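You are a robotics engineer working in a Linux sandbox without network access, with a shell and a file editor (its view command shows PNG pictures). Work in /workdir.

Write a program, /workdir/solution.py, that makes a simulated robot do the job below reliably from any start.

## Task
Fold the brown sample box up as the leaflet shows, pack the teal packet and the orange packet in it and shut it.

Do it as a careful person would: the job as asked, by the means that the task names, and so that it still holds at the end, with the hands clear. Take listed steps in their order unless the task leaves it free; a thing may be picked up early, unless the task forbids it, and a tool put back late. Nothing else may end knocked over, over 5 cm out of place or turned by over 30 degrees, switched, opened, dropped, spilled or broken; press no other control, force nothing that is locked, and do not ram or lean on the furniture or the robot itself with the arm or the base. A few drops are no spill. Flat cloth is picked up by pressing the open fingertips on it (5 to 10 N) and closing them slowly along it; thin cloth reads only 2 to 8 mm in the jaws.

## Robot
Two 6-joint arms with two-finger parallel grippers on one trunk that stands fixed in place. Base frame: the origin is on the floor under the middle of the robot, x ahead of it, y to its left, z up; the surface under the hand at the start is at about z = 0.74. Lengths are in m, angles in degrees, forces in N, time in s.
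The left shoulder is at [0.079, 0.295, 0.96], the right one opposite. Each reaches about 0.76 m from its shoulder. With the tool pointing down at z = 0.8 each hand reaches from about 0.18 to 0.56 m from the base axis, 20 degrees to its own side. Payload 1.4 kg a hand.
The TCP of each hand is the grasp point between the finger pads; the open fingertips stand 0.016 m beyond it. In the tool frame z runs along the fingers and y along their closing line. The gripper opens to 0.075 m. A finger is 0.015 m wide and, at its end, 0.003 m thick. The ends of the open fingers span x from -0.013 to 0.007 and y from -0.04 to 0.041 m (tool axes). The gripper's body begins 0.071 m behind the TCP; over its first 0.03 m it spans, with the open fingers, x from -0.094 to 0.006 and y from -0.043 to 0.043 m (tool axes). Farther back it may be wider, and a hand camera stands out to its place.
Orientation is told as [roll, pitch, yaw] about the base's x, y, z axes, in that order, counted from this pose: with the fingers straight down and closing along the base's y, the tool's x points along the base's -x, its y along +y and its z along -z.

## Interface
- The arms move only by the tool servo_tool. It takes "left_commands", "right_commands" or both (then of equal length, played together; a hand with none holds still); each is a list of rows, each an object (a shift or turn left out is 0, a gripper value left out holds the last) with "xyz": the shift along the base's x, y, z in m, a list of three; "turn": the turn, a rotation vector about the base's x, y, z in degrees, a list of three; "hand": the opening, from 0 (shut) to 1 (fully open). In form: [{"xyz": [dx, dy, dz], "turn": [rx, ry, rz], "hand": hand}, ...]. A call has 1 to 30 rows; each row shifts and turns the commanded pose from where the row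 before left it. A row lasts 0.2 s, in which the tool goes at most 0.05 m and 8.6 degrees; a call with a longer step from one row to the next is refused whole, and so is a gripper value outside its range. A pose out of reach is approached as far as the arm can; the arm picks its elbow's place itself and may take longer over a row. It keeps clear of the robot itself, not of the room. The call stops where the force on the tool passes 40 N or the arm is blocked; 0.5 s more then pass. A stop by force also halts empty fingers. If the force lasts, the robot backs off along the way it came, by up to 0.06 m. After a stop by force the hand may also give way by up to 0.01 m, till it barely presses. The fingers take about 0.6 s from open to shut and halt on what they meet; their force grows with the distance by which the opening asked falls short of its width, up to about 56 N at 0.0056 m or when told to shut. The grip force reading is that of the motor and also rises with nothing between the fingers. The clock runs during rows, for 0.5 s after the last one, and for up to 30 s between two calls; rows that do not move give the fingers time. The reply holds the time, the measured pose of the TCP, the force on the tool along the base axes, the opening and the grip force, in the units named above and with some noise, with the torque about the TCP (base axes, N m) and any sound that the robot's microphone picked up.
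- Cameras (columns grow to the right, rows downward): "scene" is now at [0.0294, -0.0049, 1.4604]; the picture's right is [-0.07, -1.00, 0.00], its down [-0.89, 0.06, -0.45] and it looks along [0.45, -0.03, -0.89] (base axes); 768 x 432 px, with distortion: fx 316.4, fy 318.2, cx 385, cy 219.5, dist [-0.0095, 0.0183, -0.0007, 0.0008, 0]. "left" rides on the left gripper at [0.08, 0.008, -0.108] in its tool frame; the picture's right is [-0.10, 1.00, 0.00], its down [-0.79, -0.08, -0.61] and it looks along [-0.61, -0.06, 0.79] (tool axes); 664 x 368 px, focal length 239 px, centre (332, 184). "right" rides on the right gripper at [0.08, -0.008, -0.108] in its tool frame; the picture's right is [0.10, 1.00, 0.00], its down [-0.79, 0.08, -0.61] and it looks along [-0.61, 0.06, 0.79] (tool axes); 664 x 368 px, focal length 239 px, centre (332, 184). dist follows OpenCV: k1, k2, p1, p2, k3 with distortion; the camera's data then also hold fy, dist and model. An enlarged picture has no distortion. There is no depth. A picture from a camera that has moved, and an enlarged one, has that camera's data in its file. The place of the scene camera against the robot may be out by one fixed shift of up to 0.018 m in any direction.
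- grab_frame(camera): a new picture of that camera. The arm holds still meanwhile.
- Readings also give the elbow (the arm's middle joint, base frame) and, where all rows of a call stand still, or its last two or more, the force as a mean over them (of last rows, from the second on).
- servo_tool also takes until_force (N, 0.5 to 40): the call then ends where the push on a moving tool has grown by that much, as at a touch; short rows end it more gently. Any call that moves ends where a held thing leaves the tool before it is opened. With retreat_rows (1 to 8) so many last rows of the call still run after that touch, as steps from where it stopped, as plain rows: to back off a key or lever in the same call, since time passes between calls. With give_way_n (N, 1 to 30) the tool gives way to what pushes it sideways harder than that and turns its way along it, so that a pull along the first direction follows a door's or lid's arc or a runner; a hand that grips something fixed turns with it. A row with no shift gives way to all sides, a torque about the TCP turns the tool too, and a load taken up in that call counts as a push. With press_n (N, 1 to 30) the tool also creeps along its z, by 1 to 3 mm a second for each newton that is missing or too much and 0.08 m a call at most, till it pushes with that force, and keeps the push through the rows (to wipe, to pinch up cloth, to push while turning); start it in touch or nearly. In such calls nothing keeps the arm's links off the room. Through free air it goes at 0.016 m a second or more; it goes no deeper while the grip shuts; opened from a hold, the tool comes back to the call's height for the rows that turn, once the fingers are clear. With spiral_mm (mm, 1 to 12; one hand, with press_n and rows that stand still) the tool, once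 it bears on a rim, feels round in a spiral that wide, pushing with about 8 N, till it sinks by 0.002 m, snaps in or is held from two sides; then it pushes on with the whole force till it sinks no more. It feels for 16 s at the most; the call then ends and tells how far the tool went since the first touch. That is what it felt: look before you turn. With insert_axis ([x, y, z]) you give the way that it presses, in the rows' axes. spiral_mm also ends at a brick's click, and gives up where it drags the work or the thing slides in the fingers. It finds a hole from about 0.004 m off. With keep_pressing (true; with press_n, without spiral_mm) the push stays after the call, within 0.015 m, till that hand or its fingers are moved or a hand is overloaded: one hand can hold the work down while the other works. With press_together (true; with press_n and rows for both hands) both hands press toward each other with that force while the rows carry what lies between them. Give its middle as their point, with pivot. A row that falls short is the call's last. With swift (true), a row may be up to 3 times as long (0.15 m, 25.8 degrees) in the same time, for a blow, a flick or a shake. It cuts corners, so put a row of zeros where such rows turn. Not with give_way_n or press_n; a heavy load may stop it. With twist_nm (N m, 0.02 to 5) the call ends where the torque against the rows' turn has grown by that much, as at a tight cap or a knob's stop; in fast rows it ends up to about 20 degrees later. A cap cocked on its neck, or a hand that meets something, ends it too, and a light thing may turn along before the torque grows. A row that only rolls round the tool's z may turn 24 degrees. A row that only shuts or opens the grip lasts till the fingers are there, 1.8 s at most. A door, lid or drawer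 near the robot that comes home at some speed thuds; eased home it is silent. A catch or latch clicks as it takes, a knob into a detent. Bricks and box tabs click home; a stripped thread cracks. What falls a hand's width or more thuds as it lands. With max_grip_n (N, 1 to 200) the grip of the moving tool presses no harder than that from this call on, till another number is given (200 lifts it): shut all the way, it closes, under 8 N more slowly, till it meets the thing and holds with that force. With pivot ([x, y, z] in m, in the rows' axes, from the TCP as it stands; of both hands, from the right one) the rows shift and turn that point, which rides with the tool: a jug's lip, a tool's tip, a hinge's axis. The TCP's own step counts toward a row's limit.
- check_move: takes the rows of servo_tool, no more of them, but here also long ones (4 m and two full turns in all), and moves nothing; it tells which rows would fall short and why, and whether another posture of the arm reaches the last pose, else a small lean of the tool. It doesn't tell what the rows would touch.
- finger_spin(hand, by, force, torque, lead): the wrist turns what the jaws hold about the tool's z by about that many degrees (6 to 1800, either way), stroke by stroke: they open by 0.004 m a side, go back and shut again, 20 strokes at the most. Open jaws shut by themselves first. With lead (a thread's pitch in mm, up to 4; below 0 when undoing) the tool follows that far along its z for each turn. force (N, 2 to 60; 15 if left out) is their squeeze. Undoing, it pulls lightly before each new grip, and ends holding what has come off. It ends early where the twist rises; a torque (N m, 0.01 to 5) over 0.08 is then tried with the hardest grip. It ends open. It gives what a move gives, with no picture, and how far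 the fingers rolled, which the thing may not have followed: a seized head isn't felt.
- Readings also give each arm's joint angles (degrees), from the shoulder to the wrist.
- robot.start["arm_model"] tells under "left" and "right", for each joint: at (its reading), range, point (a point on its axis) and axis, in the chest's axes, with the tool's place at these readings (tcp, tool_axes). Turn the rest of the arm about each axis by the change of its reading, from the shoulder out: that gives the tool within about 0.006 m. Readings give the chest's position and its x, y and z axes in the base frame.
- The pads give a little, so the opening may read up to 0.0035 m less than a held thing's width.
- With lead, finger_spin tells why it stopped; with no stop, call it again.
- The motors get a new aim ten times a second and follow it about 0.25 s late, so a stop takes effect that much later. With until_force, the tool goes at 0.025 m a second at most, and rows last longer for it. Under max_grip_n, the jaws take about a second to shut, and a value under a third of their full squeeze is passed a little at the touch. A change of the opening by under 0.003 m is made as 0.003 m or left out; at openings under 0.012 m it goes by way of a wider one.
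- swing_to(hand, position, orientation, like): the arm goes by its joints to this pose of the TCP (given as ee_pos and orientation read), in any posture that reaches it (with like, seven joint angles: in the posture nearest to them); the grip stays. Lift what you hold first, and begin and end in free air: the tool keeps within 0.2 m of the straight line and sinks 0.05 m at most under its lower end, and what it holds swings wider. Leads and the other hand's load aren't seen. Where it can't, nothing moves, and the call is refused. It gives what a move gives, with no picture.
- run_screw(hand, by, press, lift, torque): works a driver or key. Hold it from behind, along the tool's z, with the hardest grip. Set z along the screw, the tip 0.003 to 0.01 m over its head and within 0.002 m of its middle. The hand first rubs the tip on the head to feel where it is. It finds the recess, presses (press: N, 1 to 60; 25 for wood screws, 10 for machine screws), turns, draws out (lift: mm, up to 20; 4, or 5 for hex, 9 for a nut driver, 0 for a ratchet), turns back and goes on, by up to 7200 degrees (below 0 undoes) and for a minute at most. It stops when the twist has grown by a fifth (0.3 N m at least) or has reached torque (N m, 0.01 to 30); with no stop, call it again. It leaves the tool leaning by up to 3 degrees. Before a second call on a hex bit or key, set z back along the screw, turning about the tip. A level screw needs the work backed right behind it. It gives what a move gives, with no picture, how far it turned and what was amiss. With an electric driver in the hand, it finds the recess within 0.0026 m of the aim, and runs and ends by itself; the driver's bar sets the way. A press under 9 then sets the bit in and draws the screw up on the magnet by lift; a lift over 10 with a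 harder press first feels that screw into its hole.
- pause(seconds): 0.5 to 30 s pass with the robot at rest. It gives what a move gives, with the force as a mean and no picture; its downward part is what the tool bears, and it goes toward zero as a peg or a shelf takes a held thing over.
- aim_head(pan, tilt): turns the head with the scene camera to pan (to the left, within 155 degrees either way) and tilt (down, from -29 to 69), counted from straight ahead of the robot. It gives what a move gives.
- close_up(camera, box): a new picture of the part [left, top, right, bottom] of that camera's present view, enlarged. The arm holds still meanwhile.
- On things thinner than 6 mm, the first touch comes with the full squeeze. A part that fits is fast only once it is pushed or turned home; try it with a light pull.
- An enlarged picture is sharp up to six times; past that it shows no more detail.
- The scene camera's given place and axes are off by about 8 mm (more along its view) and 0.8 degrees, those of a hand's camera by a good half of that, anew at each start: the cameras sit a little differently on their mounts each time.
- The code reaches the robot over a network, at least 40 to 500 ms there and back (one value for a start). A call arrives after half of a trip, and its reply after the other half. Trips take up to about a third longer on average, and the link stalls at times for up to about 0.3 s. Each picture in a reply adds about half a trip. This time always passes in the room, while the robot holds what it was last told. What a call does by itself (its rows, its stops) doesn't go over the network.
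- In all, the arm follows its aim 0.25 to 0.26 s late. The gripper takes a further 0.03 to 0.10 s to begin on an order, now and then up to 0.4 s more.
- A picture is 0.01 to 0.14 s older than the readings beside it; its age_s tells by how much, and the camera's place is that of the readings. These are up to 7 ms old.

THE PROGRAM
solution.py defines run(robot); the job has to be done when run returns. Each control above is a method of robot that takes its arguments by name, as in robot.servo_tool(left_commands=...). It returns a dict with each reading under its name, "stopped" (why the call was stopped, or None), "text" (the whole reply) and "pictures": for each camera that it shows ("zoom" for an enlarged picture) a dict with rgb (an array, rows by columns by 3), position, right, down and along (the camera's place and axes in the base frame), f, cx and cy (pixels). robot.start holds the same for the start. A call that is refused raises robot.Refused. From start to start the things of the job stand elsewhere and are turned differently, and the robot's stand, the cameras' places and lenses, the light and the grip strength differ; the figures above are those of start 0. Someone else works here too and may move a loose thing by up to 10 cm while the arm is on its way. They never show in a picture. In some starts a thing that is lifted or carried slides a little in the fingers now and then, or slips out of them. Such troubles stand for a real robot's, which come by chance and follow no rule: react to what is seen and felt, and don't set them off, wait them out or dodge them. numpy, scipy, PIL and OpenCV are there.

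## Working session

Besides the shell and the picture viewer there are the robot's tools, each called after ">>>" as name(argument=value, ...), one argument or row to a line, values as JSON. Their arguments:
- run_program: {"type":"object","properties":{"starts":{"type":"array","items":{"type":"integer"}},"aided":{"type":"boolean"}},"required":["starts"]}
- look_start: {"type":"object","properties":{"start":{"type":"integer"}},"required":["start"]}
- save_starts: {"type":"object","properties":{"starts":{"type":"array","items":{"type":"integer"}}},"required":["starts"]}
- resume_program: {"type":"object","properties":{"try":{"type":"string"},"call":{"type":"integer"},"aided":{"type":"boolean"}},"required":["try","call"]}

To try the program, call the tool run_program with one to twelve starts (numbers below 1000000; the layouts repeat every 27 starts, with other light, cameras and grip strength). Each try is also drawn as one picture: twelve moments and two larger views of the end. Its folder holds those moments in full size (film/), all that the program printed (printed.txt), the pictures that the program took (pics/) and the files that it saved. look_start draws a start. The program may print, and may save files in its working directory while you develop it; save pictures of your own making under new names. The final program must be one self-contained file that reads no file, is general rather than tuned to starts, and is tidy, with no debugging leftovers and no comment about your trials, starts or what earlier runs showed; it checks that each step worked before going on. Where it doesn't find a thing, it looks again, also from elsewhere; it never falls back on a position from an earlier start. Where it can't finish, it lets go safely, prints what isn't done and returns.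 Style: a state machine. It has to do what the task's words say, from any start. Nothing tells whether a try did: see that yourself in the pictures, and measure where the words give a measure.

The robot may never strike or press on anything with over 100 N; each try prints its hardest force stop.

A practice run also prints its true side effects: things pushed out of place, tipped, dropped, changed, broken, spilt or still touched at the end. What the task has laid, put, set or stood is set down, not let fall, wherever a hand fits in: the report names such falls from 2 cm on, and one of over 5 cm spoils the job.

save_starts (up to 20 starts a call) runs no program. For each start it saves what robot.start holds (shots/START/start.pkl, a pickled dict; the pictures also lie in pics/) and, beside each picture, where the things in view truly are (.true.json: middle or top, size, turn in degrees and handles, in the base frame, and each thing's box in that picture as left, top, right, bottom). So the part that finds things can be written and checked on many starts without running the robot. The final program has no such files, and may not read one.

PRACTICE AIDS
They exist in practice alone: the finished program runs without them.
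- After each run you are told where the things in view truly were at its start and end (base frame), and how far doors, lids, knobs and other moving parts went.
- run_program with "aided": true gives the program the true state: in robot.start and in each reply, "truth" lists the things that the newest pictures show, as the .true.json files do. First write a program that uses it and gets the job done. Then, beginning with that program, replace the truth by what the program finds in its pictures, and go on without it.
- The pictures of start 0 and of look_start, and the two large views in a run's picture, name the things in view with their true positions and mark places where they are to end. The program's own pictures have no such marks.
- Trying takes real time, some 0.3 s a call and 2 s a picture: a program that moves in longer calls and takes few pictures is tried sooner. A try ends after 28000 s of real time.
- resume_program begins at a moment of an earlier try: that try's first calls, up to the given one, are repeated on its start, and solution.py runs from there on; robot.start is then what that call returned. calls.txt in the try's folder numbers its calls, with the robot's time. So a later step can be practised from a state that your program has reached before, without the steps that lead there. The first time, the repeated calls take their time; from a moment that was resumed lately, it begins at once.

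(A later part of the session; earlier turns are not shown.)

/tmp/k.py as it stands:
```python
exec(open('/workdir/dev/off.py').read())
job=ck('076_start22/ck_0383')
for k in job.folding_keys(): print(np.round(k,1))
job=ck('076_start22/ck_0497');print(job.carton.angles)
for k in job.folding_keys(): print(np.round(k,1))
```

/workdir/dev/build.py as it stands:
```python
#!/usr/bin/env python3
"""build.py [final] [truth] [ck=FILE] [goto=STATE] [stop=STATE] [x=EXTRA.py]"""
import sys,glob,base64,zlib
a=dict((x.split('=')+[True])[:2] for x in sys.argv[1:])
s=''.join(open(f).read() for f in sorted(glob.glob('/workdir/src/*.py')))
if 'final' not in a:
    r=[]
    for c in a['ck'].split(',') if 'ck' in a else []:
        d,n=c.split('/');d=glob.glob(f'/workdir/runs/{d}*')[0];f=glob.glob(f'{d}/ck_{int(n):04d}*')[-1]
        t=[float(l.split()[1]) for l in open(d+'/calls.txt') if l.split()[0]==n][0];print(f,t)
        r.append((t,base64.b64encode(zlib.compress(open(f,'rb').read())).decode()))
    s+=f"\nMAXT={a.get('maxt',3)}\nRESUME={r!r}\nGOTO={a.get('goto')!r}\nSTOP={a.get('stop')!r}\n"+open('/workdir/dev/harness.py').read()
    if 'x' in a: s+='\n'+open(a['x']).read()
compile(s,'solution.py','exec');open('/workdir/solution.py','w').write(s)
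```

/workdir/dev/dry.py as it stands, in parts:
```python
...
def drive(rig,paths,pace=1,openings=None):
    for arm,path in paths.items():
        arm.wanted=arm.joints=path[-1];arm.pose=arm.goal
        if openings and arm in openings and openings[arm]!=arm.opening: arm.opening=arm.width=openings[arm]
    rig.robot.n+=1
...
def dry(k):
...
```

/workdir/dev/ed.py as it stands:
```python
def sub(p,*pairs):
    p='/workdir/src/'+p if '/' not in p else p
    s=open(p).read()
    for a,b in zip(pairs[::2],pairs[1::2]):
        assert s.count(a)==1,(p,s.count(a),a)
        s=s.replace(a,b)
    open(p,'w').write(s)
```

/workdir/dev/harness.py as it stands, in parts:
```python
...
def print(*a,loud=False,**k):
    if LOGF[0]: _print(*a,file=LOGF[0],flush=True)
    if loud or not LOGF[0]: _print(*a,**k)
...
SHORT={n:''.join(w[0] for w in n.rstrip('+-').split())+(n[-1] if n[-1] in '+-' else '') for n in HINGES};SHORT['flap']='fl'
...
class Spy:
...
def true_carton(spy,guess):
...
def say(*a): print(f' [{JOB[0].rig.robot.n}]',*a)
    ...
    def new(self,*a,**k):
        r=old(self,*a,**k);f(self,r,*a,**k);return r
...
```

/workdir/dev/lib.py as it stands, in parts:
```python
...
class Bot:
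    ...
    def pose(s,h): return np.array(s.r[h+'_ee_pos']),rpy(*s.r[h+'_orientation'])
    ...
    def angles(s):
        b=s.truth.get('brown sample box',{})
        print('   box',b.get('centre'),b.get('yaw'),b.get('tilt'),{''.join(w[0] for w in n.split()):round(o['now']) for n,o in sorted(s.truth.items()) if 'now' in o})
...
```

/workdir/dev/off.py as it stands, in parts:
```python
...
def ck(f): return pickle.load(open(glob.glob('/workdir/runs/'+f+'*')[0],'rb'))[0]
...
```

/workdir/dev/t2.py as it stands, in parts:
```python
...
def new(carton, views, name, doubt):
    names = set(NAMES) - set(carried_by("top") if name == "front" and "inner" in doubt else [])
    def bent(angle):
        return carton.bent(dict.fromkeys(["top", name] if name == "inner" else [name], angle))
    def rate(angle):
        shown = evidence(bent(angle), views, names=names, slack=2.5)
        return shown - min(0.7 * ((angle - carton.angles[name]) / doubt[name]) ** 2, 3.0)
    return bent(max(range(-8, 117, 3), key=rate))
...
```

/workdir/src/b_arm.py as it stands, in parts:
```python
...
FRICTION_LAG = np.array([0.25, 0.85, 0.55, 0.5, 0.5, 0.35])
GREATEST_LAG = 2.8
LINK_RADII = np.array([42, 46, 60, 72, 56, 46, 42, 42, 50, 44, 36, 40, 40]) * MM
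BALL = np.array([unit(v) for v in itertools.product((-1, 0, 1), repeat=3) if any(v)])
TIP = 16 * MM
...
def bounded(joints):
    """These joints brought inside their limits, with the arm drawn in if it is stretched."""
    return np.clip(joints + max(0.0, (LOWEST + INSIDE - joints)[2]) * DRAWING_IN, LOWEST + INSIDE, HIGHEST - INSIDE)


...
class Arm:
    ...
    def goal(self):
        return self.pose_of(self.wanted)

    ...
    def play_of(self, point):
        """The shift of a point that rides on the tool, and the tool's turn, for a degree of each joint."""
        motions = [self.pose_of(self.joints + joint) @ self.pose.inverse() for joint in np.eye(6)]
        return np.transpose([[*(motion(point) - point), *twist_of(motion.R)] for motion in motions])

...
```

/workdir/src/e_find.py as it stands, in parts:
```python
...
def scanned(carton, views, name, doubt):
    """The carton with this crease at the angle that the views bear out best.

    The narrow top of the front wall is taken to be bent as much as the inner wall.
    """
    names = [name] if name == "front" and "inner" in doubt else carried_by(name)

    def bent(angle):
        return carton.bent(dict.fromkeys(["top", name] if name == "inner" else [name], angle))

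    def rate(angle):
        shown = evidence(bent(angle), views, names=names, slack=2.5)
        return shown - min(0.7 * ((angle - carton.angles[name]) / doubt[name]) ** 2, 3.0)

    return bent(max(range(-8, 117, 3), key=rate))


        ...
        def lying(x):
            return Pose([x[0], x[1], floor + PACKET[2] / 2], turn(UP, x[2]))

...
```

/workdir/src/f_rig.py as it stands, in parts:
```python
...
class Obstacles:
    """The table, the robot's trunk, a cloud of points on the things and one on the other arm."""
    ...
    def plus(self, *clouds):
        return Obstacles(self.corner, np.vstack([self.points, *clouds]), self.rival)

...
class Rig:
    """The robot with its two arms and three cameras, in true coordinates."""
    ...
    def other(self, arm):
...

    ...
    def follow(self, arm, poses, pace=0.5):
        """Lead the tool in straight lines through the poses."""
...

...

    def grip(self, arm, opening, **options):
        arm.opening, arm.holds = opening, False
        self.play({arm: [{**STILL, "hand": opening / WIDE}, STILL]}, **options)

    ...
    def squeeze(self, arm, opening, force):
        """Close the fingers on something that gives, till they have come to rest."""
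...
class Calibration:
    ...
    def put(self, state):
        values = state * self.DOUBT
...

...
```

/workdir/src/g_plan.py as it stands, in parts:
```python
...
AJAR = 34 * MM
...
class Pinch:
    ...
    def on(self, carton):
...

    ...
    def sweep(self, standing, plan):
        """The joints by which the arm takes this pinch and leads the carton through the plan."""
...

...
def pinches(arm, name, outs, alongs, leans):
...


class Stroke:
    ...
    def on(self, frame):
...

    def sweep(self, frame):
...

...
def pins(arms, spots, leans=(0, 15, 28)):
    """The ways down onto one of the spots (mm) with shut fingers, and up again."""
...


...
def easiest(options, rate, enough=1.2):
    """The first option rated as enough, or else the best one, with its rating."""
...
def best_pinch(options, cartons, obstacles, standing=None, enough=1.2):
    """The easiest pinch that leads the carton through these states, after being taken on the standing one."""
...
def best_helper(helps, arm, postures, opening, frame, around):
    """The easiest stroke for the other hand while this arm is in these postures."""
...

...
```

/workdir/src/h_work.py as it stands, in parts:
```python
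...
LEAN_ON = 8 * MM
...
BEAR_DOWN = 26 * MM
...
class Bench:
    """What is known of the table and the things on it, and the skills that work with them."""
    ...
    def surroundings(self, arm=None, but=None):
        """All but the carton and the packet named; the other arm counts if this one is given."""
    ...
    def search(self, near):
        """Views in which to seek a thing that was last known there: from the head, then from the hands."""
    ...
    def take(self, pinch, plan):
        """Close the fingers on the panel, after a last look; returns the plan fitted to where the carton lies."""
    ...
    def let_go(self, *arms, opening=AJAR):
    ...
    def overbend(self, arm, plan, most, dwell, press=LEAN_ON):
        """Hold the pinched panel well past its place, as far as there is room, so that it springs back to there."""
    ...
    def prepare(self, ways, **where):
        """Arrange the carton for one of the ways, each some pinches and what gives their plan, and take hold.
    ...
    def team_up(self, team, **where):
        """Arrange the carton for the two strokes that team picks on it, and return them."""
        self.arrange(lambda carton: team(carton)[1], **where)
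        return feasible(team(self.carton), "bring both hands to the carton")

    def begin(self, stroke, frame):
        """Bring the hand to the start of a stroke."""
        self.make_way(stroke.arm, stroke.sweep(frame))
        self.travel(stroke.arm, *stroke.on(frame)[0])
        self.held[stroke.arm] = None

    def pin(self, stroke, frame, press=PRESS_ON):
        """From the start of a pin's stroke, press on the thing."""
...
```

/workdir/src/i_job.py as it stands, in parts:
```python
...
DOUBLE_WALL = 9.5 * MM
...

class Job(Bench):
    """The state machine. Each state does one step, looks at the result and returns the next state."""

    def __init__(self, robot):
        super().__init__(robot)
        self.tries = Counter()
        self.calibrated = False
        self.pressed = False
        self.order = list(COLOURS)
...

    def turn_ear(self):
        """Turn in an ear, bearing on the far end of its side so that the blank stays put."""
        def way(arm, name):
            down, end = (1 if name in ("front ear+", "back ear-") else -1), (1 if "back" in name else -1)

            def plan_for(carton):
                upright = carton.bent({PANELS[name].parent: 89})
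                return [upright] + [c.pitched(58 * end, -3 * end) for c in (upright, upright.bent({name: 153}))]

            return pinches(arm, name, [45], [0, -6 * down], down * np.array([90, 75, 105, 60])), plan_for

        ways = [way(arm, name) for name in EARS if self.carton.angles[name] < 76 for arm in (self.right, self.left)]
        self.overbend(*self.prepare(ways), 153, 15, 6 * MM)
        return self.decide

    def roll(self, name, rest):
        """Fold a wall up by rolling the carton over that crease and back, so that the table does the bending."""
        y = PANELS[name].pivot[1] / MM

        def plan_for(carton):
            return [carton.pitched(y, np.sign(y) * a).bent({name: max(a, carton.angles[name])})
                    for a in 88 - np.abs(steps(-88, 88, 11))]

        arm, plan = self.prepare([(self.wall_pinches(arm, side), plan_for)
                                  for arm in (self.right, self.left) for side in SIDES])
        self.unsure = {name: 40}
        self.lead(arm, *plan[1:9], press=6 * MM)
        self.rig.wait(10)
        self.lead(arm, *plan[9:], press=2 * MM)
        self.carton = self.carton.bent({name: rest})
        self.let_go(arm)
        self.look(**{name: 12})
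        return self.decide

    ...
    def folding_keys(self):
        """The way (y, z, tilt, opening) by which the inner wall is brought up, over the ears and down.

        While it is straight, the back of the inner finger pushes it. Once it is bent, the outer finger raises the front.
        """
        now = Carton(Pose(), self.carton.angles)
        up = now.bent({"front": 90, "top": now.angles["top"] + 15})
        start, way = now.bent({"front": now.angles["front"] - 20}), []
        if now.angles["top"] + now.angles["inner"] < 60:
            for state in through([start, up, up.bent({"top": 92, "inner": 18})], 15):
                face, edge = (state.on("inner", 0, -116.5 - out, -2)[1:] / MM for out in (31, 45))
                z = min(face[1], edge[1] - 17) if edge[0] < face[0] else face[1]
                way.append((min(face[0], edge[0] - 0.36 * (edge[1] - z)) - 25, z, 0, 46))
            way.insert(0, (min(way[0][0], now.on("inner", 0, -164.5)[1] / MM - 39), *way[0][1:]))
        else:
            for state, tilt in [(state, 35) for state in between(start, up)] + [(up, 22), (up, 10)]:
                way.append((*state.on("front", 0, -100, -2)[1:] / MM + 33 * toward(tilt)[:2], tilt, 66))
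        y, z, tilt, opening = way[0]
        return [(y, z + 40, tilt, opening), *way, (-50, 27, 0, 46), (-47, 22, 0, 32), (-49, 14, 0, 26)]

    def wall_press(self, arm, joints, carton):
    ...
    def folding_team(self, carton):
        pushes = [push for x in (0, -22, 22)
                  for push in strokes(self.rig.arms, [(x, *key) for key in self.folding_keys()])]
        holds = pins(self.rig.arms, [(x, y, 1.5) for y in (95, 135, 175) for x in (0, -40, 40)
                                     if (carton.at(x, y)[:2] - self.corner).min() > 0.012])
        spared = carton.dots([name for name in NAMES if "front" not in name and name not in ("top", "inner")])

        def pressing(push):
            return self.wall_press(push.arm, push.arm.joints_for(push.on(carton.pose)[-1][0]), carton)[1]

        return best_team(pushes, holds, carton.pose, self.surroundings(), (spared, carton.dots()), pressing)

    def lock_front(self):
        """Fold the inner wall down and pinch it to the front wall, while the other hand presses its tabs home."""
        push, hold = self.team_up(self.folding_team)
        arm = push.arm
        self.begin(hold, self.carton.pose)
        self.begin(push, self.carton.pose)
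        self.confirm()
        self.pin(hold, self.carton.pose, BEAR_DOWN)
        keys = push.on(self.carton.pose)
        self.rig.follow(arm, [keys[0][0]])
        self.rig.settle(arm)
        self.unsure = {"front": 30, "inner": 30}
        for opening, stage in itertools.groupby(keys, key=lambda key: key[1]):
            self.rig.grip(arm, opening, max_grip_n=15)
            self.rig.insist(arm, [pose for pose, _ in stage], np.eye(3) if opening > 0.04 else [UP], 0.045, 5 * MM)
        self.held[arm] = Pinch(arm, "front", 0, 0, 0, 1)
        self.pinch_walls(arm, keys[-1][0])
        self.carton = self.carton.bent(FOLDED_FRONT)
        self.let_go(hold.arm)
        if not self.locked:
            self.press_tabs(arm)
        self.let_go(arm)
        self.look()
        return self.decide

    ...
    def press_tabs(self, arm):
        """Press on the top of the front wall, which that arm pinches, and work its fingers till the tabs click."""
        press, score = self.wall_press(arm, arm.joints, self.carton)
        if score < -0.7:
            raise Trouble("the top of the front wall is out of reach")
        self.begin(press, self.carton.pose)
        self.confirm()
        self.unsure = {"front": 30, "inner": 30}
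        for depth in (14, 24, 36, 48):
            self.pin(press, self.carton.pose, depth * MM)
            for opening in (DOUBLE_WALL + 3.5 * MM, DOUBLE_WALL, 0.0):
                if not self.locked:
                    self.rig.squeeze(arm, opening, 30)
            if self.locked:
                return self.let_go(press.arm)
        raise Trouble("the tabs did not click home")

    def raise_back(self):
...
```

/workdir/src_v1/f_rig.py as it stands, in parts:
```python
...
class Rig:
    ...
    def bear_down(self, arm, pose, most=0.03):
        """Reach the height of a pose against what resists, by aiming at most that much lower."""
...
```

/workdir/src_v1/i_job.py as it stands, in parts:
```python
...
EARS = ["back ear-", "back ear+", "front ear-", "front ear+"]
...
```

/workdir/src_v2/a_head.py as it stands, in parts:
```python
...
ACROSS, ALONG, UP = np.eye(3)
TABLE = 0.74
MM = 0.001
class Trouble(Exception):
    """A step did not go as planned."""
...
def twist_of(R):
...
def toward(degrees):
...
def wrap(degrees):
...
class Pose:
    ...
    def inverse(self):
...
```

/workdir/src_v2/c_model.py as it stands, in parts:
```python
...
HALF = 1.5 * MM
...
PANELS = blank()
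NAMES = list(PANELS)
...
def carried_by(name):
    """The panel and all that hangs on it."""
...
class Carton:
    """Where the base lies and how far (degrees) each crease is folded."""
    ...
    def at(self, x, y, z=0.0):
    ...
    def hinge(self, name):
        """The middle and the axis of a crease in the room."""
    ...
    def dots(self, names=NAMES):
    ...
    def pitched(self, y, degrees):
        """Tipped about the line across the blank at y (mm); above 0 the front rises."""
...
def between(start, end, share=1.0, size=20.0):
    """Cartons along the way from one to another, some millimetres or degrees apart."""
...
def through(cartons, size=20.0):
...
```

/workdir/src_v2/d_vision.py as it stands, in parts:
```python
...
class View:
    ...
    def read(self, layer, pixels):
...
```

```bash
cd /workdir; cp -r src src_v3; cat > /tmp/e1.py <<'E'
exec(open('/workdir/dev/ed.py').read())
sub('b_arm.py','GREATEST_LAG = 2.8\n','GREATEST_LAG = 2.8\nSTIFFNESS = np.array([75, 75, 80, 14, 12, 10.0])\n')
sub('f_rig.py','''    def grip(self, arm, opening, **options):''','''    def bear_down(self, arm, force):
        """Press straight down with fingertips that touch, aiming each joint ahead by what it gives under that force."""
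        levers = np.degrees(arm.play_of(arm.pose([0, 0, TIP]))[2])
        self.drive({arm: [bounded(arm.joints - np.degrees(force * levers / STIFFNESS))]}, 0.15)

    def grip(self, arm, opening, **options):''')
sub('e_find.py','''    names = [name] if name == "front" and "inner" in doubt else carried_by(name)
''','''    names = set(NAMES) - set(carried_by("top") if name == "front" and "inner" in doubt else [])
''')
sub('i_job.py','''        for depth in (14, 24, 36, 48):
            self.pin(press, self.carton.pose, depth * MM)
            for opening in (DOUBLE_WALL + 3.5 * MM, DOUBLE_WALL, 0.0):
                if not self.locked:
                    self.rig.squeeze(arm, opening, 30)
            if self.locked:
                return self.let_go(press.arm)
        raise Trouble("the tabs did not click home")
''','''        self.pin(press, self.carton.pose)
        for force in (10, 15, 21, 28):
            if not self.locked:
                self.rig.bear_down(press.arm, force)
            for opening in (DOUBLE_WALL + 3.5 * MM, DOUBLE_WALL, 0.0):
                if not self.locked:
                    self.rig.squeeze(arm, opening, 30)
        self.rig.bear_down(press.arm, 0)
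        if not self.locked:
            raise Trouble("the tabs did not click home")
        self.let_go(press.arm)
''',
'''            for state in through([start, up, up.bent({"top": 92, "inner": 18})], 15):
                face, edge = (state.on("inner", 0, -116.5 - out, -2)[1:] / MM for out in (31, 45))
                z = min(face[1], edge[1] - 17) if edge[0] < face[0] else face[1]
                way.append((min(face[0], edge[0] - 0.36 * (edge[1] - z)) - 25, z, 0, 46))
            way.insert(0, (min(way[0][0], now.on("inner", 0, -164.5)[1] / MM - 39), *way[0][1:]))
        else:
            for state, tilt in [(state, 35) for state in between(start, up)] + [(up, 22), (up, 10)]:
                way.append((*state.on("front", 0, -100, -2)[1:] / MM + 33 * toward(tilt)[:2], tilt, 66))
        y, z, tilt, opening = way[0]
        return [(y, z + 40, tilt, opening), *way, (-50, 27, 0, 46), (-47, 22, 0, 32), (-49, 14, 0, 26)]
''','''            for state in through([start, up, up.bent({"top": 56, "inner": 6})], 15):
                face, edge = (state.on("inner", 0, -116.5 - out, -2)[1:] / MM for out in (18, 45))
                z = min(face[1], edge[1] - 17) if edge[0] < face[0] else face[1]
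                way.append((min(face[0], edge[0] - 0.36 * (edge[1] - z)) - 28, z, 0, 52))
            way.insert(0, (min(way[0][0], now.on("inner", 0, -164.5)[1] / MM - 42), *way[0][1:]))
            way += [(-54, 50, 0, 46), (-50, 38, 0, 46), (-50, 27, 0, 46)]
        else:
            stages = [(state, 33, 35, 66) for state in between(start, up)] + [(up, 18, 35, 66)]
            for state, aside, tilt, opening in stages + [(up, 18, tilt, 36) for tilt in (35, 18, 0)]:
                way.append((*state.on("front", 0, -100, -2)[1:] / MM + aside * toward(tilt)[:2], tilt, opening))
            way += [(-45, 28, 0, 36)]
        y, z, tilt, opening = way[0]
        return [(y, z + 40, tilt, opening), *way, (-47, 22, 0, 32), (-49, 14, 0, 26)]
''',
'np.eye(3) if opening > 0.04 else [UP]','np.eye(3) if opening > 0.05 else [UP]',
'''    def turn_ear(self):
        """Turn in an ear, bearing on the far end of its side so that the blank stays put."""
        def way(arm, name):
            down, end = (1 if name in ("front ear+", "back ear-") else -1), (1 if "back" in name else -1)

            def plan_for(carton):
                upright = carton.bent({PANELS[name].parent: 89})
                return [upright] + [c.pitched(58 * end, -3 * end) for c in (upright, upright.bent({name: 153}))]

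            return pinches(arm, name, [45], [0, -6 * down], down * np.array([90, 75, 105, 60])), plan_for

        ways = [way(arm, name) for name in EARS if self.carton.angles[name] < 76 for arm in (self.right, self.left)]
        self.overbend(*self.prepare(ways), 153, 15, 6 * MM)
        return self.decide
''','''    def ear_team(self, carton):
        """The easiest pinch on an ear that is still to be turned in, and a hold far from it for the other hand."""
        teams, around = {}, self.surroundings()

        def rate(way, floor):
            name, arm = way
            down, plan = (1 if name in ("front ear+", "back ear-") else -1), turning_in(carton, name)
            options = pinches(arm, name, [45], [0, -6 * down], down * np.array([90, 75, 105, 60]))
            pinch, score = best_pinch(options, plan, around, carton, 0.9)
            if score <= max(floor, 0.0):
                return score
            spots = [spot for spot in self.supported(carton, (190, 135, 30, -30, -90, -140))
                     if np.linalg.norm(carton.at(*spot) - carton.hinge(name)[0]) > 0.11]
            hold, room = best_helper(pins([self.rig.other(arm)], spots), arm, pinch.sweep(carton, plan), AJAR,
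                                     carton.pose, around.plus(carton.dots()))
            teams[way] = pinch, hold
            return min(score, room)

        way, score = easiest([(name, arm) for name in EARS if carton.angles[name] < 76 for arm in self.rig.arms], rate, 0.9)
        return teams.get(way), score

    def turn_ear(self):
        """Turn in an ear, while the other hand holds the blank down."""
        pinch, hold = self.team_up(self.ear_team)
        self.begin(hold, self.carton.pose)
        plan = self.take(pinch, turning_in(self.carton, pinch.name))
        self.pin(hold, self.carton.pose, BEAR_DOWN)
        self.overbend(pinch.arm, plan, 153, 15, 2 * MM)
        self.let_go(hold.arm)
        return self.decide
''',
'''        holds = pins(self.rig.arms, [(x, y, 1.5) for y in (95, 135, 175) for x in (0, -40, 40)
                                     if (carton.at(x, y)[:2] - self.corner).min() > 0.012])
''','''        holds = pins(self.rig.arms, self.supported(carton, (95, 135, 175)))
''',
'''class Job(Bench):''','''def turning_in(carton, ear):
    upright = carton.bent({PANELS[ear].parent: 89})
    return [upright, upright.bent({ear: 153})]


class Job(Bench):''')
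sub('h_work.py','''    def begin(self, stroke, frame):''','''    def supported(self, carton, lines):
        """Spots (mm) on these lines across the flat blank that have the table under them."""
        return [(x, y, 1.5) for y in lines for x in (0, -40, 40) if (carton.at(x, y)[:2] - self.corner).min() > 0.012]

    def begin(self, stroke, frame):''',
'''Arrange the carton for the two strokes that team picks on it, and return them.''','''Arrange the carton for the two hands' parts that team picks on it, and return them.''')
E
python3 /tmp/e1.py; python3 /tmp/k.py; cat dev/dry.py; cat dev/t2.py
```

```text
[-183.8   70.2    0.    52. ]
[-183.8   30.2    0.    52. ]
[-183.8   30.2    0.    52. ]
[-170.8   47.9    0.    52. ]
[-154.4   59.2    0.    52. ]
[-134.2   67.3    0.    52. ]
[-111.5   71.9    0.    52. ]
[-87.4  72.7   0.   52. ]
[-78.7  70.7   0.   52. ]
[-73.2  67.1   0.   52. ]
[-68.8  62.2   0.   52. ]
[-54  50   0  46]
[-50  38   0  46]
[-50  27   0  46]
[-47  22   0  32]
[-49  14   0  26]
{'side+': np.float64(85.9241240225541), 'front ear+': np.float64(89.68826198653234), 'back ear+': np.float64(88.62243813390452), 'side-': np.float64(85.15785908787264), 'front ear-': np.float64(89.22819052869549), 'back ear-': np.float64(85.56055765379924), 'front': np.float64(51.74754200386797), 'top': np.float64(55.514556603462836), 'inner': np.float64(54.06481405307985), 'back': np.float64(-1.6440208759212279e-09), 'lid': np.float64(-9.306477527057588e-10), 'flap': np.float64(-3.948663162072715e-11), 'wing+': np.float64(-1.542891193950033e-10), 'wing-': np.float64(-1.307305268625182e-10)}
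[-68.3  77.5  35.   66. ]
[-68.3  37.5  35.   66. ]
[-60.2  47.7  35.   66. ]
[-49.2  54.6  35.   66. ]
[-36.5  57.4  35.   66. ]
[-48.8  48.8  35.   66. ]
[-48.8  48.8  35.   36. ]
[-46.4  44.1  18.   36. ]
[-45.5  38.5   0.   36. ]
[-45  28   0  36]
[-47  22   0  32]
[-49  14   0  26]
"""dry.py LAYOUTS: planning only, perfect robot"""
exec(open('/workdir/dev/off.py').read())
import signal
def drive(rig,paths,pace=1,openings=None):
    for arm,path in paths.items():
        arm.wanted=arm.joints=path[-1];arm.pose=arm.goal
        if openings and arm in openings and openings[arm]!=arm.opening: arm.opening=arm.width=openings[arm]
    rig.robot.n+=1
Rig.drive=drive;Rig.settle=lambda *a:None;Rig.wait=lambda *a:None;Rig.insist=lambda s,arm,pose,*a,**k:s.follow(arm,pose)
def grip(rig,arm,o,**k):
    arm.opening=arm.width=o;h=JOB[0].held.get(arm);h=h if isinstance(h,Pinch) else None
    if o==0 and k: arm.width=.0085 if h and h.name=='front' else .048 if k['max_grip_n']<20 else .002;rig.clicks+=2*bool(h and h.name=='front')
Rig.grip=grip;Rig.squeeze=lambda s,arm,o,f:grip(s,arm,o,max_grip_n=f)
rng=np.random.default_rng(1)
def look(job,**k):
    c=job.carton
    if c.tilt<1 and not job.held: job.carton=Carton.lying(*(c.pose.p[:2]+rng.normal(0,.003,2)),c.yaw+rng.normal(0,1.2),c.angles)
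Job.look=look
def locate(s,c):
    if c not in s.packets: s.packed[c]=np.array([s.free_half(c)*.028,0,0])
Job.locate=locate
Rig.view=lambda *a:None
def find_packet(v,colour,*a): return JOB[0].packets.get(colour)
_slide=Job.slide
def slide(s,arms,frame,spots,shift,*a,**k):
    r=_slide(s,arms,frame,spots,shift,*a,**k)
    for c,p in s.packets.items():
        if p is frame: s.packets[c]=p+.8*shift;LOG.append('DRAG')
    return r
Job.slide=slide
LOG=[]
def say(*a):
    if a[0]=='carry to': LOG.append(f'>({a[1][0]*100:.0f},{a[1][1]*100:.0f},{a[2]})')
    elif a[0]=='pinch': LOG.append(a[1][0].upper())
def T(): return ''
AB=dict(first_side='s1',second_side='s2',square_side='sq',turn_ear='ear',raise_front='fr',lock_front='lock',raise_back='bk',raise_wing='w',square_wing='W',bend_flap='fl',bend_lid='lid')
def dry(k):
    job=pickle.load(open(f'/workdir/dev/stock/{k}.pkl','rb')) if str(k).isdigit() else pickle.load(open(sorted(glob.glob(f'/workdir/runs/{k}/ck_*pack.pkl'))[0],'rb'))[0];JOB[0]=job;LOG.clear();job.rig.robot=types.SimpleNamespace(n=0)
    for k_,v in Job(types.SimpleNamespace(start=st0)).__dict__.items(): job.__dict__.setdefault(k_,v)
    for a in job.rig.arms: a.holds=False;a.mishaps=[]
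    t0=time.time();n=0;st=job.decide
    try:
        while n<45:
            st=job.decide() if st==job.decide else st;n+=1;job.tries[st and st.__name__]+=1
            if st==job.finish: break
            LOG.append(' '+AB.get(st.__name__,st.__name__)+':');t=time.time();st=st()
            if time.time()-t>25: LOG.append(f'[{time.time()-t:.0f}s]')
        else: LOG.append(' LOOP')
    except Trouble as e:
        LOG.append(f' FAIL {e} {[f.name for f in traceback.extract_tb(sys.exc_info()[2])][1:]} {tell(job.carton)}');pickle.dump(job,open(f'/tmp/dry_{k}.pkl','wb'))
    print(k,np.round(job.corner,2),''.join(LOG),f'| {time.time()-t0:.0f}s carries {sum(l[0]==">" for l in LOG)}',flush=True)
if __name__=='__main__':
    for k in sys.argv[1:]: dry(k)
exec(open('/workdir/dev/off.py').read())
import re
old=scanned
def new(carton, views, name, doubt):
    names = set(NAMES) - set(carried_by("top") if name == "front" and "inner" in doubt else [])
    def bent(angle):
        return carton.bent(dict.fromkeys(["top", name] if name == "inner" else [name], angle))
    def rate(angle):
        shown = evidence(bent(angle), views, names=names, slack=2.5)
        return shown - min(0.7 * ((angle - carton.angles[name]) / doubt[name]) ** 2, 3.0)
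    return bent(max(range(-8, 117, 3), key=rate))
part=int(sys.argv[1])
fs=sorted(glob.glob('/workdir/runs/07[46]_start*/obs_*'))[part::2]
out=[]
for f in fs:
    views,exp,a,k,t,fresh=pickle.load(open(f,'rb'));fix(views);doubt=a[0]
    cs=[n for n in HINGES if doubt.get(n,0)>4]
    if not cs or exp.tilt>5 or t.pose.apart(exp.pose)[1]>15: continue
    row=[]
    for scanned in (old,new):
        t0=time.time();fit=measured(exp,views,doubt);row.append(([round(fit.carton.angles[n]-t.angles[n]) for n in cs],round(time.time()-t0,1)))
    print(f[-24:-13],f[-8:-4],[SHORT[n] for n in cs],[round(t.angles[n]) for n in cs],row,flush=True)
```

```bash
cd /workdir; ls dev/stock; cat > /tmp/p.py <<'E'
exec(open('/workdir/dev/ed.py').read())
sub('/workdir/dev/dry.py','Rig.drive=drive;','Rig.bear_down=lambda *a:None;Rig.drive=drive;',"            if st==job.finish: break\n","            if st==job.finish or st.__name__==os.environ.get('STOP'): break\n",'import signal','import signal,os')
E
python3 /tmp/p.py; export OMP_NUM_THREADS=1 OPENBLAS_NUM_THREADS=1 STOP=raise_back; (timeout 550 python3 dev/dry.py 0 2 4 6 8 10 12 14 16 18 20 22 24 26 > /tmp/d0.txt 2>&1 &) ; timeout 550 python3 dev/dry.py 1 3 5 7 9 11 13 15 17 19 21 23 25 > /tmp/d1.txt 2>&1; cat /tmp/d0.txt /tmp/d1.txt
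```

```text
0.pkl
1.pkl
10.pkl
11.pkl
12.pkl
13.pkl
14.pkl
15.pkl
16.pkl
17.pkl
18.pkl
19.pkl
2.pkl
20.pkl
21.pkl
22.pkl
23.pkl
24.pkl
25.pkl
26.pkl
3.pkl
4.pkl
5.pkl
6.pkl
7.pkl
8.pkl
9.pkl
0 [ 0.21 -0.18]  s1: s1:R s2:RL sq:L sq:>(42,-10,-105)RR ear:R ear:>(42,-10,-165)RR[94s] ear:>(42,-6,150)RL[83s] ear:>(42,-2,-180)RL[60s] fr:>(42,-6,-150)RR lock:>(42,-6,-135)R | 277s carries 6
2 [ 0.31 -0.33]  s1: s1:R s2:>(42,-21,-90)RRL sq:R sq:R ear:>(42,-17,-120)RR ear:>(42,-21,-165)RR[43s] ear:>(38,-17,150)RL[59s] ear: FAIL there is no way to bring both hands to the carton ['turn_ear', 'team_up', 'feasible'] (379,-158) yaw 147.8 s+=89 fe+=86 be+=86 s-=89 be-=86 | 205s carries 4
4 [ 0.21 -0.28]  s1: s1:R turn_round: sq:>(38,-20,-60)R FAIL the carton could not be brought into place ['square_side', 'prepare', 'arrange', 'carry', 'carry'] (376,-198) yaw 9.7 s-=50 | 6s carries 1
1 [ 0.16 -0.23]  s1: s1:R s2:RL sq:R sq:>(38,-11,-90)RR ear:>(38,-11,-120)RR ear:>(38,-11,-150)RR[44s] ear:>(38,-11,150)RL[92s] ear:>(38,-3,165)RL fr:>(38,-15,-165)RR lock:>(38,-15,-135)R | 198s carries 7
3 [ 0.26 -0.28]  s1: s1:R s2:RL sq:R sq:>(42,-20,-105)RR ear:>(42,-20,-135)RR ear:>(42,-20,-165)RR ear:>(42,-16,-75)RL[125s] ear:>(38,-12,150)RRL[65s] fr:>(38,-16,-165)RR lock:>(38,-16,165)R | 246s carries 7
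```

```bash
cd /workdir; pkill -f dry.py; grep -h "carry to\|^===" runs/076_start*/log.txt | awk '/^===/{s=$5} /carry to/{c[s]++} END{for(k in c)print k,c[k]}'; cat > /tmp/k2.py <<'E'
exec(open('/workdir/dev/off.py').read())
job=ck('076_start22/ck_*turn_ear') if 0 else None
fs=sorted(glob.glob('/workdir/runs/076_start*/log.txt'))
import re
for f in fs:
    t=open(f).read()
    print(f[-18:-8],re.findall(r'pinch (l|r)\w+ (\w+ ear.) (\(.*\))',t))
E
python3 /tmp/k2.py; ls runs/076_start69 | grep ck_ | head -20; grep -n "ear" runs/076_start69/log.txt | head -40
```

```text
bend_lid 7
bend_flap 8
shut 2
second_side 1
square_wing 5
raise_wing 10
raise_front 13
lock_front 20
turn_ear 35
raise_back 8
pack 1
square_side 8
76_start16 [('r', 'back ear+', '(45, 6, -90, 1)'), ('r', 'front ear-', '(45, 6, -75, -1)'), ('r', 'front ear+', '(45, -6, 90, -1)'), ('r', 'back ear-', '(45, -6, 60, 1)')]
76_start17 [('r', 'back ear+', '(45, 6, -90, 1)'), ('r', 'front ear-', '(45, 6, -60, -1)'), ('r', 'front ear+', '(45, -6, 90, -1)'), ('r', 'back ear-', '(45, 0, 60, 1)')]
76_start18 [('r', 'front ear-', '(45, 6, -75, -1)'), ('r', 'back ear+', '(45, 6, -90, 1)'), ('r', 'front ear+', '(45, 0, 75, -1)'), ('r', 'back ear-', '(45, -6, 75, 1)')]
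76_start19 [('r', 'back ear+', '(45, 6, -90, 1)'), ('r', 'front ear-', '(45, 6, -75, -1)'), ('r', 'front ear+', '(45, -6, 90, -1)'), ('r', 'back ear-', '(45, -6, 60, 1)')]
76_start21 [('r', 'back ear+', '(45, 6, -90, 1)'), ('r', 'front ear-', '(45, 6, -75, -1)'), ('l', 'back ear-', '(45, -6, 90, -1)'), ('l', 'front ear-', '(45, 6, -90, 1)'), ('l', 'front ear+', '(45, -6, 60, 1)')]
76_start22 [('r', 'back ear+', '(45, 6, -90, 1)'), ('r', 'front ear-', '(45, 6, -75, -1)'), ('r', 'front ear+', '(45, -6, 90, -1)'), ('r', 'back ear-', '(45, -6, 60, 1)')]
76_start24 [('r', 'back ear+', '(45, 0, -90, 1)'), ('l', 'back ear-', '(45, -6, 90, -1)'), ('r', 'front ear-', '(45, 6, -75, -1)'), ('r', 'front ear+', '(45, -6, 90, -1)')]
76_start25 [('r', 'back ear+', '(45, 0, -90, 1)'), ('l', 'back ear-', '(45, -6, 90, -1)'), ('r', 'front ear-', '(45, 6, -75, -1)'), ('r', 'front ear+', '(45, -6, 90, -1)')]
76_start54 [('r', 'back ear+', '(45, 6, -90, 1)'), ('r', 'front ear-', '(45, 6, -75, -1)'), ('r', 'front ear+', '(45, -6, 90, -1)'), ('r', 'back ear-', '(45, -6, 60, 1)')]
76_start62 [('r', 'back ear+', '(45, 6, -90, 1)'), ('r', 'front ear-', '(45, 6, -75, -1)'), ('r', 'front ear+', '(45, -6, 90, -1)'), ('r', 'back ear-', '(45, -6, 60, 1)')]
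76_start66 [('r', 'front ear+', '(45, -6, 90, -1)'), ('r', 'back ear+', '(45, 6, -90, 1)'), ('r', 'front ear-', '(45, 6, -60, -1)'), ('l', 'back ear-', '(45, -6, 90, -1)'), ('l', 'front ear-', '(45, 6, -90, 1)')]
76_start69 [('r', 'back ear+', '(45, 6, -90, 1)'), ('r', 'front ear-', '(45, 6, -60, -1)'), ('r', 'front ear-', '(45, 6, -75, -1)'), ('r', 'front ear+', '(45, -6, 90, -1)'), ('r', 'back ear-', '(45, -6, 60, 1)')]
ck_0006_calibrate.pkl
ck_0049_first_side.pkl
ck_0060_first_side.pkl
ck_0070_first_side.pkl
ck_0089_second_side.pkl
ck_0151_square_side.pkl
ck_0174_square_side.pkl
ck_0198_turn_ear.pkl
ck_0238_turn_ear.pkl
ck_0261_recover.pkl
ck_0270_turn_ear.pkl
ck_0310_turn_ear.pkl
ck_0348_turn_ear.pkl
ck_0385_raise_front.pkl
ck_0406_lock_front.pkl
ck_0477_raise_back.pkl
ck_0516_raise_wing.pkl
ck_0537_raise_wing.pkl
ck_0576_square_wing.pkl
ck_0665_lay_flat.pkl
34:=== 198 t=450 real=519 turn_ear (439,-162) yaw -90.7 s+=85 s-=86 fe-=-6 be-=-6
39: [217] pinch right back ear+ (45, 6, -90, 1)
43:=== 238 t=519 real=608 turn_ear (424,-157) yaw -116.9 s+=86 be+=89 s-=86 fe-=-6 be-=-6
44: [238] pinch right front ear- (45, 6, -60, -1)
48:TROUBLE [261] turn_ear: the carton does not look as it should ['overbend', 'look']
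51:turn_ear: the carton does not look as it should
54:=== 270 t=590 real=707 turn_ear (497,-52) yaw -32.8 s+=85 be+=89 s-=86 fe-=14 be-=-4
59: [285] pinch right front ear- (45, 6, -75, -1)
70:=== 310 t=668 real=810 turn_ear (436,-118) yaw -103.4 s+=84 be+=89 s-=86 fe-=93 be-=-4
75: [328] pinch right front ear+ (45, -6, 90, -1)
79:=== 348 t=744 real=906 turn_ear (432,-156) yaw -137.0 s+=86 fe+=89 be+=89 s-=86 fe-=93 be-=-4
84: [363] pinch right back ear- (45, -6, 60, 1)
102:   !! 469 pause ['heard: click, click']
211:=== 842 t=1672 real=2232 draw_near (387,-160) yaw -151.5 b=38 l=38 fl=52 w+=98 w-=103
243:END 1023 real=2626 survey calibrate first_sidex3 second_side square_sidex2 turn_earx2 recover turn_earx3 raise_front lock_front raise_back raise_wingx2 square_wing lay_flat bend_flap recoverx4 bend_flap bend_lid packx2 draw_near pack shutx2 press_home finish | (338,-101) yaw -163.7 b=91 l=87 fl=90 w+=103 w-=104 gape 2.3
```

```bash
cd /workdir; cat > /tmp/k3.py <<'E'
exec(open('/workdir/dev/off.py').read())
job=ck('076_start69/ck_0198');print(job.corner)
for a in job.rig.arms: a.mishaps=[]
around=Obstacles(job.corner)
for y in (-0.16,-0.08):
 for yaw in (-60,-90,-120,-150,-180,-210):
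  carton=Carton.lying(0.42,y,yaw,job.carton.angles);row=[]
  for name in EARS:
    for arm in job.rig.arms:
        down, plan = (1 if name in ("front ear+", "back ear-") else -1), turning_in(carton, name)
        options = pinches(arm, name, [45], [0, -6 * down], down * np.array([90, 75, 105, 60]))
        t0=time.time()
        pinch, score = best_pinch(options, plan, around, carton, 0.9)
        if score<0.3: continue
        spots = [spot for spot in job.supported(carton, (240,190, 135, 30, -30, -90, -140)) if np.linalg.norm(carton.at(*spot) - carton.hinge(name)[0]) > 0.11]
        t1=time.time()
        hold, room = best_helper(pins([job.rig.other(arm)], spots,(0,25,42,55)), arm, pinch.sweep(carton, plan), AJAR, carton.pose, around.plus(carton.dots()))
        lean=round(np.degrees(np.arccos(-hold.R[2,2]))) if hold else None
        row.append(f'{arm.name[0]}:{SHORT[name]} {score:.1f}/{room:.1f} {hold and hold.keys[0][:2]} {lean} {t1-t0:.1f}+{time.time()-t1:.1f}s')
  print(y,yaw,' | '.join(row),flush=True)
E
python3 /tmp/k3.py
```

```text
(np.float64(0.19579392308240517), np.float64(-0.2768182381728326))
-0.16 -60 l:fe- 0.5/2.0 (40, -140) 42 0.0+1.5s
-0.16 -90 
-0.16 -120 r:be+ 1.3/1.3 (-40, -140) 25 0.0+0.4s | r:fe- 1.1/-1.0 None None 0.0+0.9s | r:fe+ 0.7/1.3 (-40, -140) 55 0.0+1.1s
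-0.16 -150 r:be- 0.8/1.9 (40, -140) 25 0.0+0.1s | r:be+ 1.5/1.4 (-40, -140) 25 0.0+0.2s | r:fe- 1.1/-1.0 None None 0.0+0.9s | r:fe+ 1.5/-1.0 None None 0.0+0.9s
-0.16 -180 r:be- 1.1/1.2 (40, -140) 42 0.0+0.4s | r:be+ 1.5/1.3 (40, -140) 25 0.0+0.1s | r:fe+ 1.5/-1.0 None None 0.0+1.0s
-0.16 -210 r:be- 0.9/2.0 (40, -140) 25 0.1+0.3s | l:fe+ 0.5/1.9 (40, 135) 25 0.0+0.4s
-0.08 -60 l:be- 0.5/1.4 (0, -140) 0 0.0+0.0s | l:fe- 0.5/2.0 (40, -140) 42 0.0+1.5s
-0.08 -90 r:fe- 0.3/0.2 (-40, 190) 55 0.0+1.8s
-0.08 -120 r:be+ 1.3/1.8 (-40, -140) 25 0.0+0.4s | r:fe- 1.1/-1.0 None None 0.0+2.2s | r:fe+ 1.3/1.2 (-40, -140) 55 0.0+1.5s
-0.08 -150 r:be+ 1.3/1.6 (-40, -140) 25 0.0+0.2s | r:fe+ 1.2/-1.0 None None 0.0+1.3s
-0.08 -180 r:be- 1.1/1.3 (-40, -140) 42 0.0+0.6s | r:be+ 1.5/1.3 (40, -140) 25 0.0+0.2s | r:fe+ 1.3/-0.3 (-40, -140) 55 0.0+1.4s
-0.08 -210 l:be+ 0.5/1.8 (-40, 190) 25 0.0+0.9s | l:fe+ 0.5/1.8 (-40, 190) 0 0.0+0.0s
```

```bash
cd /workdir; cat > /tmp/k2.py <<'E'
import glob,re,collections
rows=[]
for f in sorted(glob.glob('/workdir/runs/07[0-6]_start*/log.txt')):
    L=open(f).read().split('\n')
    for i,l in enumerate(L):
        m=re.search(r'pinch (l|r)\w+ (\w+ ear.) (\(.*\))',l)
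        if not m: continue
        seg=[]
        for k in L[i+1:]:
            if k.startswith('==='): break
            seg.append(k)
        looks=[re.search(r'moved (\d+),(\d+)',k).groups() for k in seg if 'look m' in k]
        held=[k for k in seg if 'held 15' in k]
        sh=''.join(w[0] for w in m[2][:-1].split())+m[2][-1]
        h=held and re.search(re.escape(sh)+r'=(-?\d+)',held[0]);t=held and re.search(r'tilt (\d+)',held[0])
        rows.append((m[1],m[2],m[3],int(looks[-1][1]) if looks else -1,h and int(h[1]),t and int(t[1]),f.split('/')[3][:3]+'_'+f.split('/')[3][9:]))
g=collections.defaultdict(list)
for r in rows: g[r[:3]].append(r[3:])
for k,v in sorted(g.items()): print(k,' '.join(f'{a}/{b}/{c or 0}'+(f'[{d}]' if a>6 else '') for a,b,c,d in v))
E
python3 /tmp/k2.py
```

```text
('l', 'back ear-', '(45, -6, 90, -1)') 4/151/1 2/151/2 0/152/1 2/149/1 12/138/2[076_24] 3/153/1 1/152/2
('l', 'front ear+', '(45, -6, 60, 1)') 2/154/2
('l', 'front ear+', '(45, -6, 75, 1)') 2/155/2
('l', 'front ear-', '(45, 6, -90, 1)') 4/147/1 6/146/0 0/150/1 1/150/1 1/151/1
('r', 'back ear+', '(45, 0, -75, 1)') 1/152/1 1/153/1 1/154/1
('r', 'back ear+', '(45, 0, -90, 1)') 3/149/1 9/144/3[076_25]
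('r', 'back ear+', '(45, 6, -90, 1)') 4/150/1 2/151/2 1/153/2 3/151/0 2/150/1 5/149/2 3/150/2 5/149/2 3/148/0 5/151/1 6/148/2 2/151/1 3/151/1 1/151/2 3/152/2 2/152/1 2/150/1 1/149/2 2/149/0 5/150/2 2/152/0 4/150/2 4/151/2 5/148/2 5/149/1 7/149/1[076_54] 2/152/1 2/149/2 3/149/1
('r', 'back ear-', '(45, -6, 60, 1)') 2/155/1 0/[]/0 17/137/1[073_2] 0/157/1 2/159/1 20/132/0[074_39] 6/146/0 0/156/0 16/137/1[076_16] 3/153/0 10/144/0[076_22] 0/156/0 0/157/0 1/152/1
('r', 'back ear-', '(45, -6, 75, 1)') 2/157/2 1/156/1 5/149/1 0/[]/0 2/156/1 3/153/2 4/153/0 5/148/1 1/154/1 1/156/1 4/153/0
('r', 'back ear-', '(45, 0, 60, 1)') 1/157/1 3/159/0 1/157/1 1/158/0
('r', 'front ear+', '(45, -6, 90, -1)') 2/149/1 1/150/1 1/151/0 5/147/1 1/149/0 2/151/0 2/150/0 1/151/0 1/150/0 2/149/1 4/147/0 0/149/0 2/149/0 0/150/1 1/151/0 3/147/1 1/150/1 7/142/0[076_16] 1/149/0 1/149/0 1/151/0 5/150/1 0/150/1 1/151/0 3/149/1 3/149/0 2/149/0
('r', 'front ear+', '(45, 0, 75, -1)') 1/152/1 1/151/0 1/150/1 1/152/0
('r', 'front ear+', '(45, 0, 90, -1)') 3/151/0
('r', 'front ear-', '(45, 0, -60, -1)') 1/154/1
('r', 'front ear-', '(45, 6, -60, -1)') 0/156/2 49/94/0[073_14] 2/155/2 1/154/1 1/156/2 28/59/3[076_66] 5/33/3
('r', 'front ear-', '(45, 6, -75, -1)') 1/155/1 1/155/2 2/151/0 2/154/1 9/146/2[073_3] 16/117/1[073_4] 3/151/0 6/148/2 1/155/1 2/154/1 2/156/2 0/156/1 4/151/1 3/150/1 4/148/2 4/152/2 56/94/0[074_53] 4/153/2 3/153/2 2/154/2 6/67/2 1/156/1 1/153/2 0/155/2 1/156/2 1/156/2 1/155/2
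```

```bash
cd /workdir; cat > /tmp/e2.py <<'E'
import re
exec(open('/workdir/dev/ed.py').read())
old=open('/workdir/src_v3/i_job.py').read();new=open('/workdir/src/i_job.py').read()
o=old[old.index('    def turn_ear'):old.index('    def roll(')]
n=new[new.index('    def ear_team'):new.index('    def roll(')]
sub('i_job.py',n,o,'''def turning_in(carton, ear):
    upright = carton.bent({PANELS[ear].parent: 89})
    return [upright, upright.bent({ear: 153})]


''','','''        holds = pins(self.rig.arms, self.supported(carton, (95, 135, 175)))
''','''        holds = pins(self.rig.arms, [(x, y, 1.5) for y in (95, 135, 175) for x in (0, -40, 40)
                                     if (carton.at(x, y)[:2] - self.corner).min() > 0.012])
''')
E
python3 /tmp/e2.py; cp src_v3/h_work.py src/h_work.py
cat > dev/x2.py <<'E'
def lead(self, arm, *cartons, press=LEAN_ON, pace=0.6):
    if 'ear' not in self.held[arm].name: return _lead(self,arm,*cartons,press=press,pace=pace)
    states = through([self.carton, *cartons], 16);pinch=self.held[arm]
    for k,c in enumerate(states):
        if k: self.rig.follow(arm,[pinch.on(c)+-press*UP],pace)
        t=true_carton(self.rig.robot,self.carton);rel=arm.pose.inverse()@pinch.on(t);up=t.pose.R[2]
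        say(round(c.angles[pinch.name]),'ear',round(t.angles[pinch.name]),'side',round(t.angles[PANELS[pinch.name].parent]),'yaw',round(wrap(t.yaw-c.yaw)),'slope',np.degrees(up[:2]).round(1),'z',[round((t.at(x,y)[2]-TABLE-HALF)/MM,1) for x,y in((-71,-61),(-71,61),(71,-61),(71,61))],'slip',(rel.p/MM).round(),np.degrees(twist_of(rel.R)).round(),'err',((arm.pose.p-arm.goal.p)/MM).round(),np.degrees(twist_of(arm.pose.R@arm.goal.R.T)@t.pose.R).round(1),'b',round(t.angles['back']),round(t.angles['front']))
    self.carton = states[-1]
_lead=Bench.lead;Bench.lead=lead
_ob=Bench.overbend
def ob(s,*a,**k):
    _ob(s,*a,**k);raise Trouble('end')
Bench.overbend=ob
E
python3 dev/build.py maxt=0 ck=076_start69/238 x=dev/x2.py
```

```text
/workdir/runs/076_start69/ck_0238_turn_ear.pkl 520.1
```

>>> resume_program(
  try="076_start69",
  call=238,
  aided=true,
)

```text
start 69: the program ran to its end; ended at 582 s after 35 calls; force stops 0; side effects: cord spool was pushed out of place; picture: runs/078_start69/film.png
truly, at the start (base frame, m): brown sample box middle [0.48, -0.11, 0.741], turned -68.0 degrees; teal packet middle [0.402, 0.049, 0.749], turned 95.0 degrees; brown sample box inside top [0.481, -0.11, 0.743], turned -68.0 degrees; orange packet middle [0.305, 0.154, 0.749], turned -67.0 degrees; spool of white cord middle [0.45, 0.21, 0.763], turned 180.0 degrees; brown sample box inner wall middle [0.35, -0.164, 0.741], turned to 0.0 degrees (shut 90.0, open 0.0); brown sample box wall top middle [0.375, -0.154, 0.741], turned to -0.0 degrees (shut 90.0, open 0.0); brown sample box front wall middle [0.4, -0.143, 0.741], turned to -0.0 degrees (shut 90.0, open 0.0); brown sample box left front ear middle [0.362, -0.055, 0.741], turned to -0.0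 degrees (shut 90.0, open 0.0); brown sample box right front ear middle [0.435, -0.232, 0.741], turned to -0.0 degrees (shut 90.0, open 0.0); brown sample box left side middle [0.443, -0.022, 0.741], turned to -0.0 degrees (shut 90.0, open 0.0); brown sample box left back ear middle [0.522, 0.01, 0.741], turned to 0.0 degrees (shut 90.0, open 0.0); brown sample box right side middle [0.516, -0.199, 0.741], turned to -0.0 degrees (shut 90.0, open 0.0); brown sample box back wall middle [0.559, -0.078, 0.741], turned to -0.0 degrees (shut 90.0, open 0.0); brown sample box left lid wing middle [0.604, 0.032, 0.741], turned to 0.0 degrees (shut 90.0, open 0.0); blue shorts middle [0.494, 0.48, 0.773], its own corners (two of the hem, then the upper outer ends) [[0.448, 0.491, 0.741], [0.457, 0.362, 0.741], [0.562, 0.362, 0.746], [0.587, 0.511, 0.742]], the middle of its top edge [0.514, 0.405, 0.741], 18% lying open
truly, at the end (base frame, m): brown sample box middle [0.497, -0.055, 0.742], turned -35.0 degrees; teal packet middle [0.354, 0.056, 0.749], turned 95.0 degrees; brown sample box inside top [0.498, -0.054, 0.743], turned -35.0 degrees; orange packet middle [0.305, 0.154, 0.749], turned -67.0 degrees; brown sample box left front ear middle [0.394, -0.088, 0.766], turned to 15.8 degrees (shut 90.0, open 0.0); brown sample box inner wall middle [0.416, -0.169, 0.743], turned to 1.3 degrees (shut 90.0, open 0.0); brown sample box wall top middle [0.432, -0.147, 0.742], turned to 0.5 degrees (shut 90.0, open 0.0); brown sample box front wall middle [0.448, -0.125, 0.742], turned to 1.0 degrees (shut 90.0, open 0.0); brown sample box right front ear middle [0.507, -0.169, 0.765], turned to -1.2 degrees (shut 90.0, open 0.0); brown sample box left side middle [0.437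, -0.013, 0.766], turned to 86.0 degrees (shut 90.0, open 0.0); brown sample box right side middle [0.557, -0.097, 0.766], turned to 85.4 degrees (shut 90.0, open 0.0); brown sample box right back ear middle [0.569, -0.034, 0.768], turned to 89.1 degrees (shut 90.0, open 0.0); brown sample box left back ear middle [0.485, 0.058, 0.766], turned to -4.0 degrees (shut 90.0, open 0.0); brown sample box back wall middle [0.547, 0.015, 0.742], turned to -0.3 degrees (shut 90.0, open 0.0); blue shorts middle [0.494, 0.48, 0.773], its own corners (two of the hem, then the upper outer ends) [[0.448, 0.491, 0.741], [0.457, 0.362, 0.741], [0.562, 0.362, 0.746], [0.587, 0.511, 0.742]], the middle of its top edge [0.514, 0.405, 0.741], 18% lying open; brown sample box left lid wing middle [0.526, 0.132, 0.742], turned to 0.4 degrees (shut 90.0, open 0.0)
truly, parts that move: brown sample box inner wall turns from 90 (shut) to 0 (open) degrees: 0 at the start, 0 to 1.3 on the way, 1.3 at the end; brown sample box wall top turns from 90 (shut) to 0 (open) degrees: -0 at the start, -0 to 2.2 on the way, 0.5 at the end; brown sample box front wall turns from 90 (shut) to 0 (open) degrees: -0 at the start, -0.4 to 1.7 on the way, 1 at the end; brown sample box left front ear turns from 90 (shut) to 0 (open) degrees: -0 at the start, -16.5 to 31.2 on the way, 15.8 at the end; brown sample box right front ear turns from 90 (shut) to 0 (open) degrees: -0 at the start, -13.6 to 0.1 on the way, -1.2 at the end; brown sample box left side turns from 90 (shut) to 0 (open) degrees: -0 at the start, -0 to 143.8 on the way, 86 at the end; brown sample box left back ear turns from 90 (shut) to 0 (open) degrees: 0 at the start, -16.8 to 0.2 on the way, -4 at the end; brown sample box right side turns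 from 90 (shut) to 0 (open) degrees: -0 at the start, -0 to 142.9 on the way, 85.4 at the end
TROUBLE [273] turn_ear: the carton does not look as it should ['ob', 'overbend', 'look']
TRUE [1.0, 0.5, 1.3, -0.3, -0.1, 0.4] [[-162.0, -148.0, 8.0], [-228.0, -235.0, 8.0]]
END 273 real=676 turn_ear | (414,-155) yaw -116.5 s+=89 be+=91 s-=89 fe-=86 gape 180.0
```

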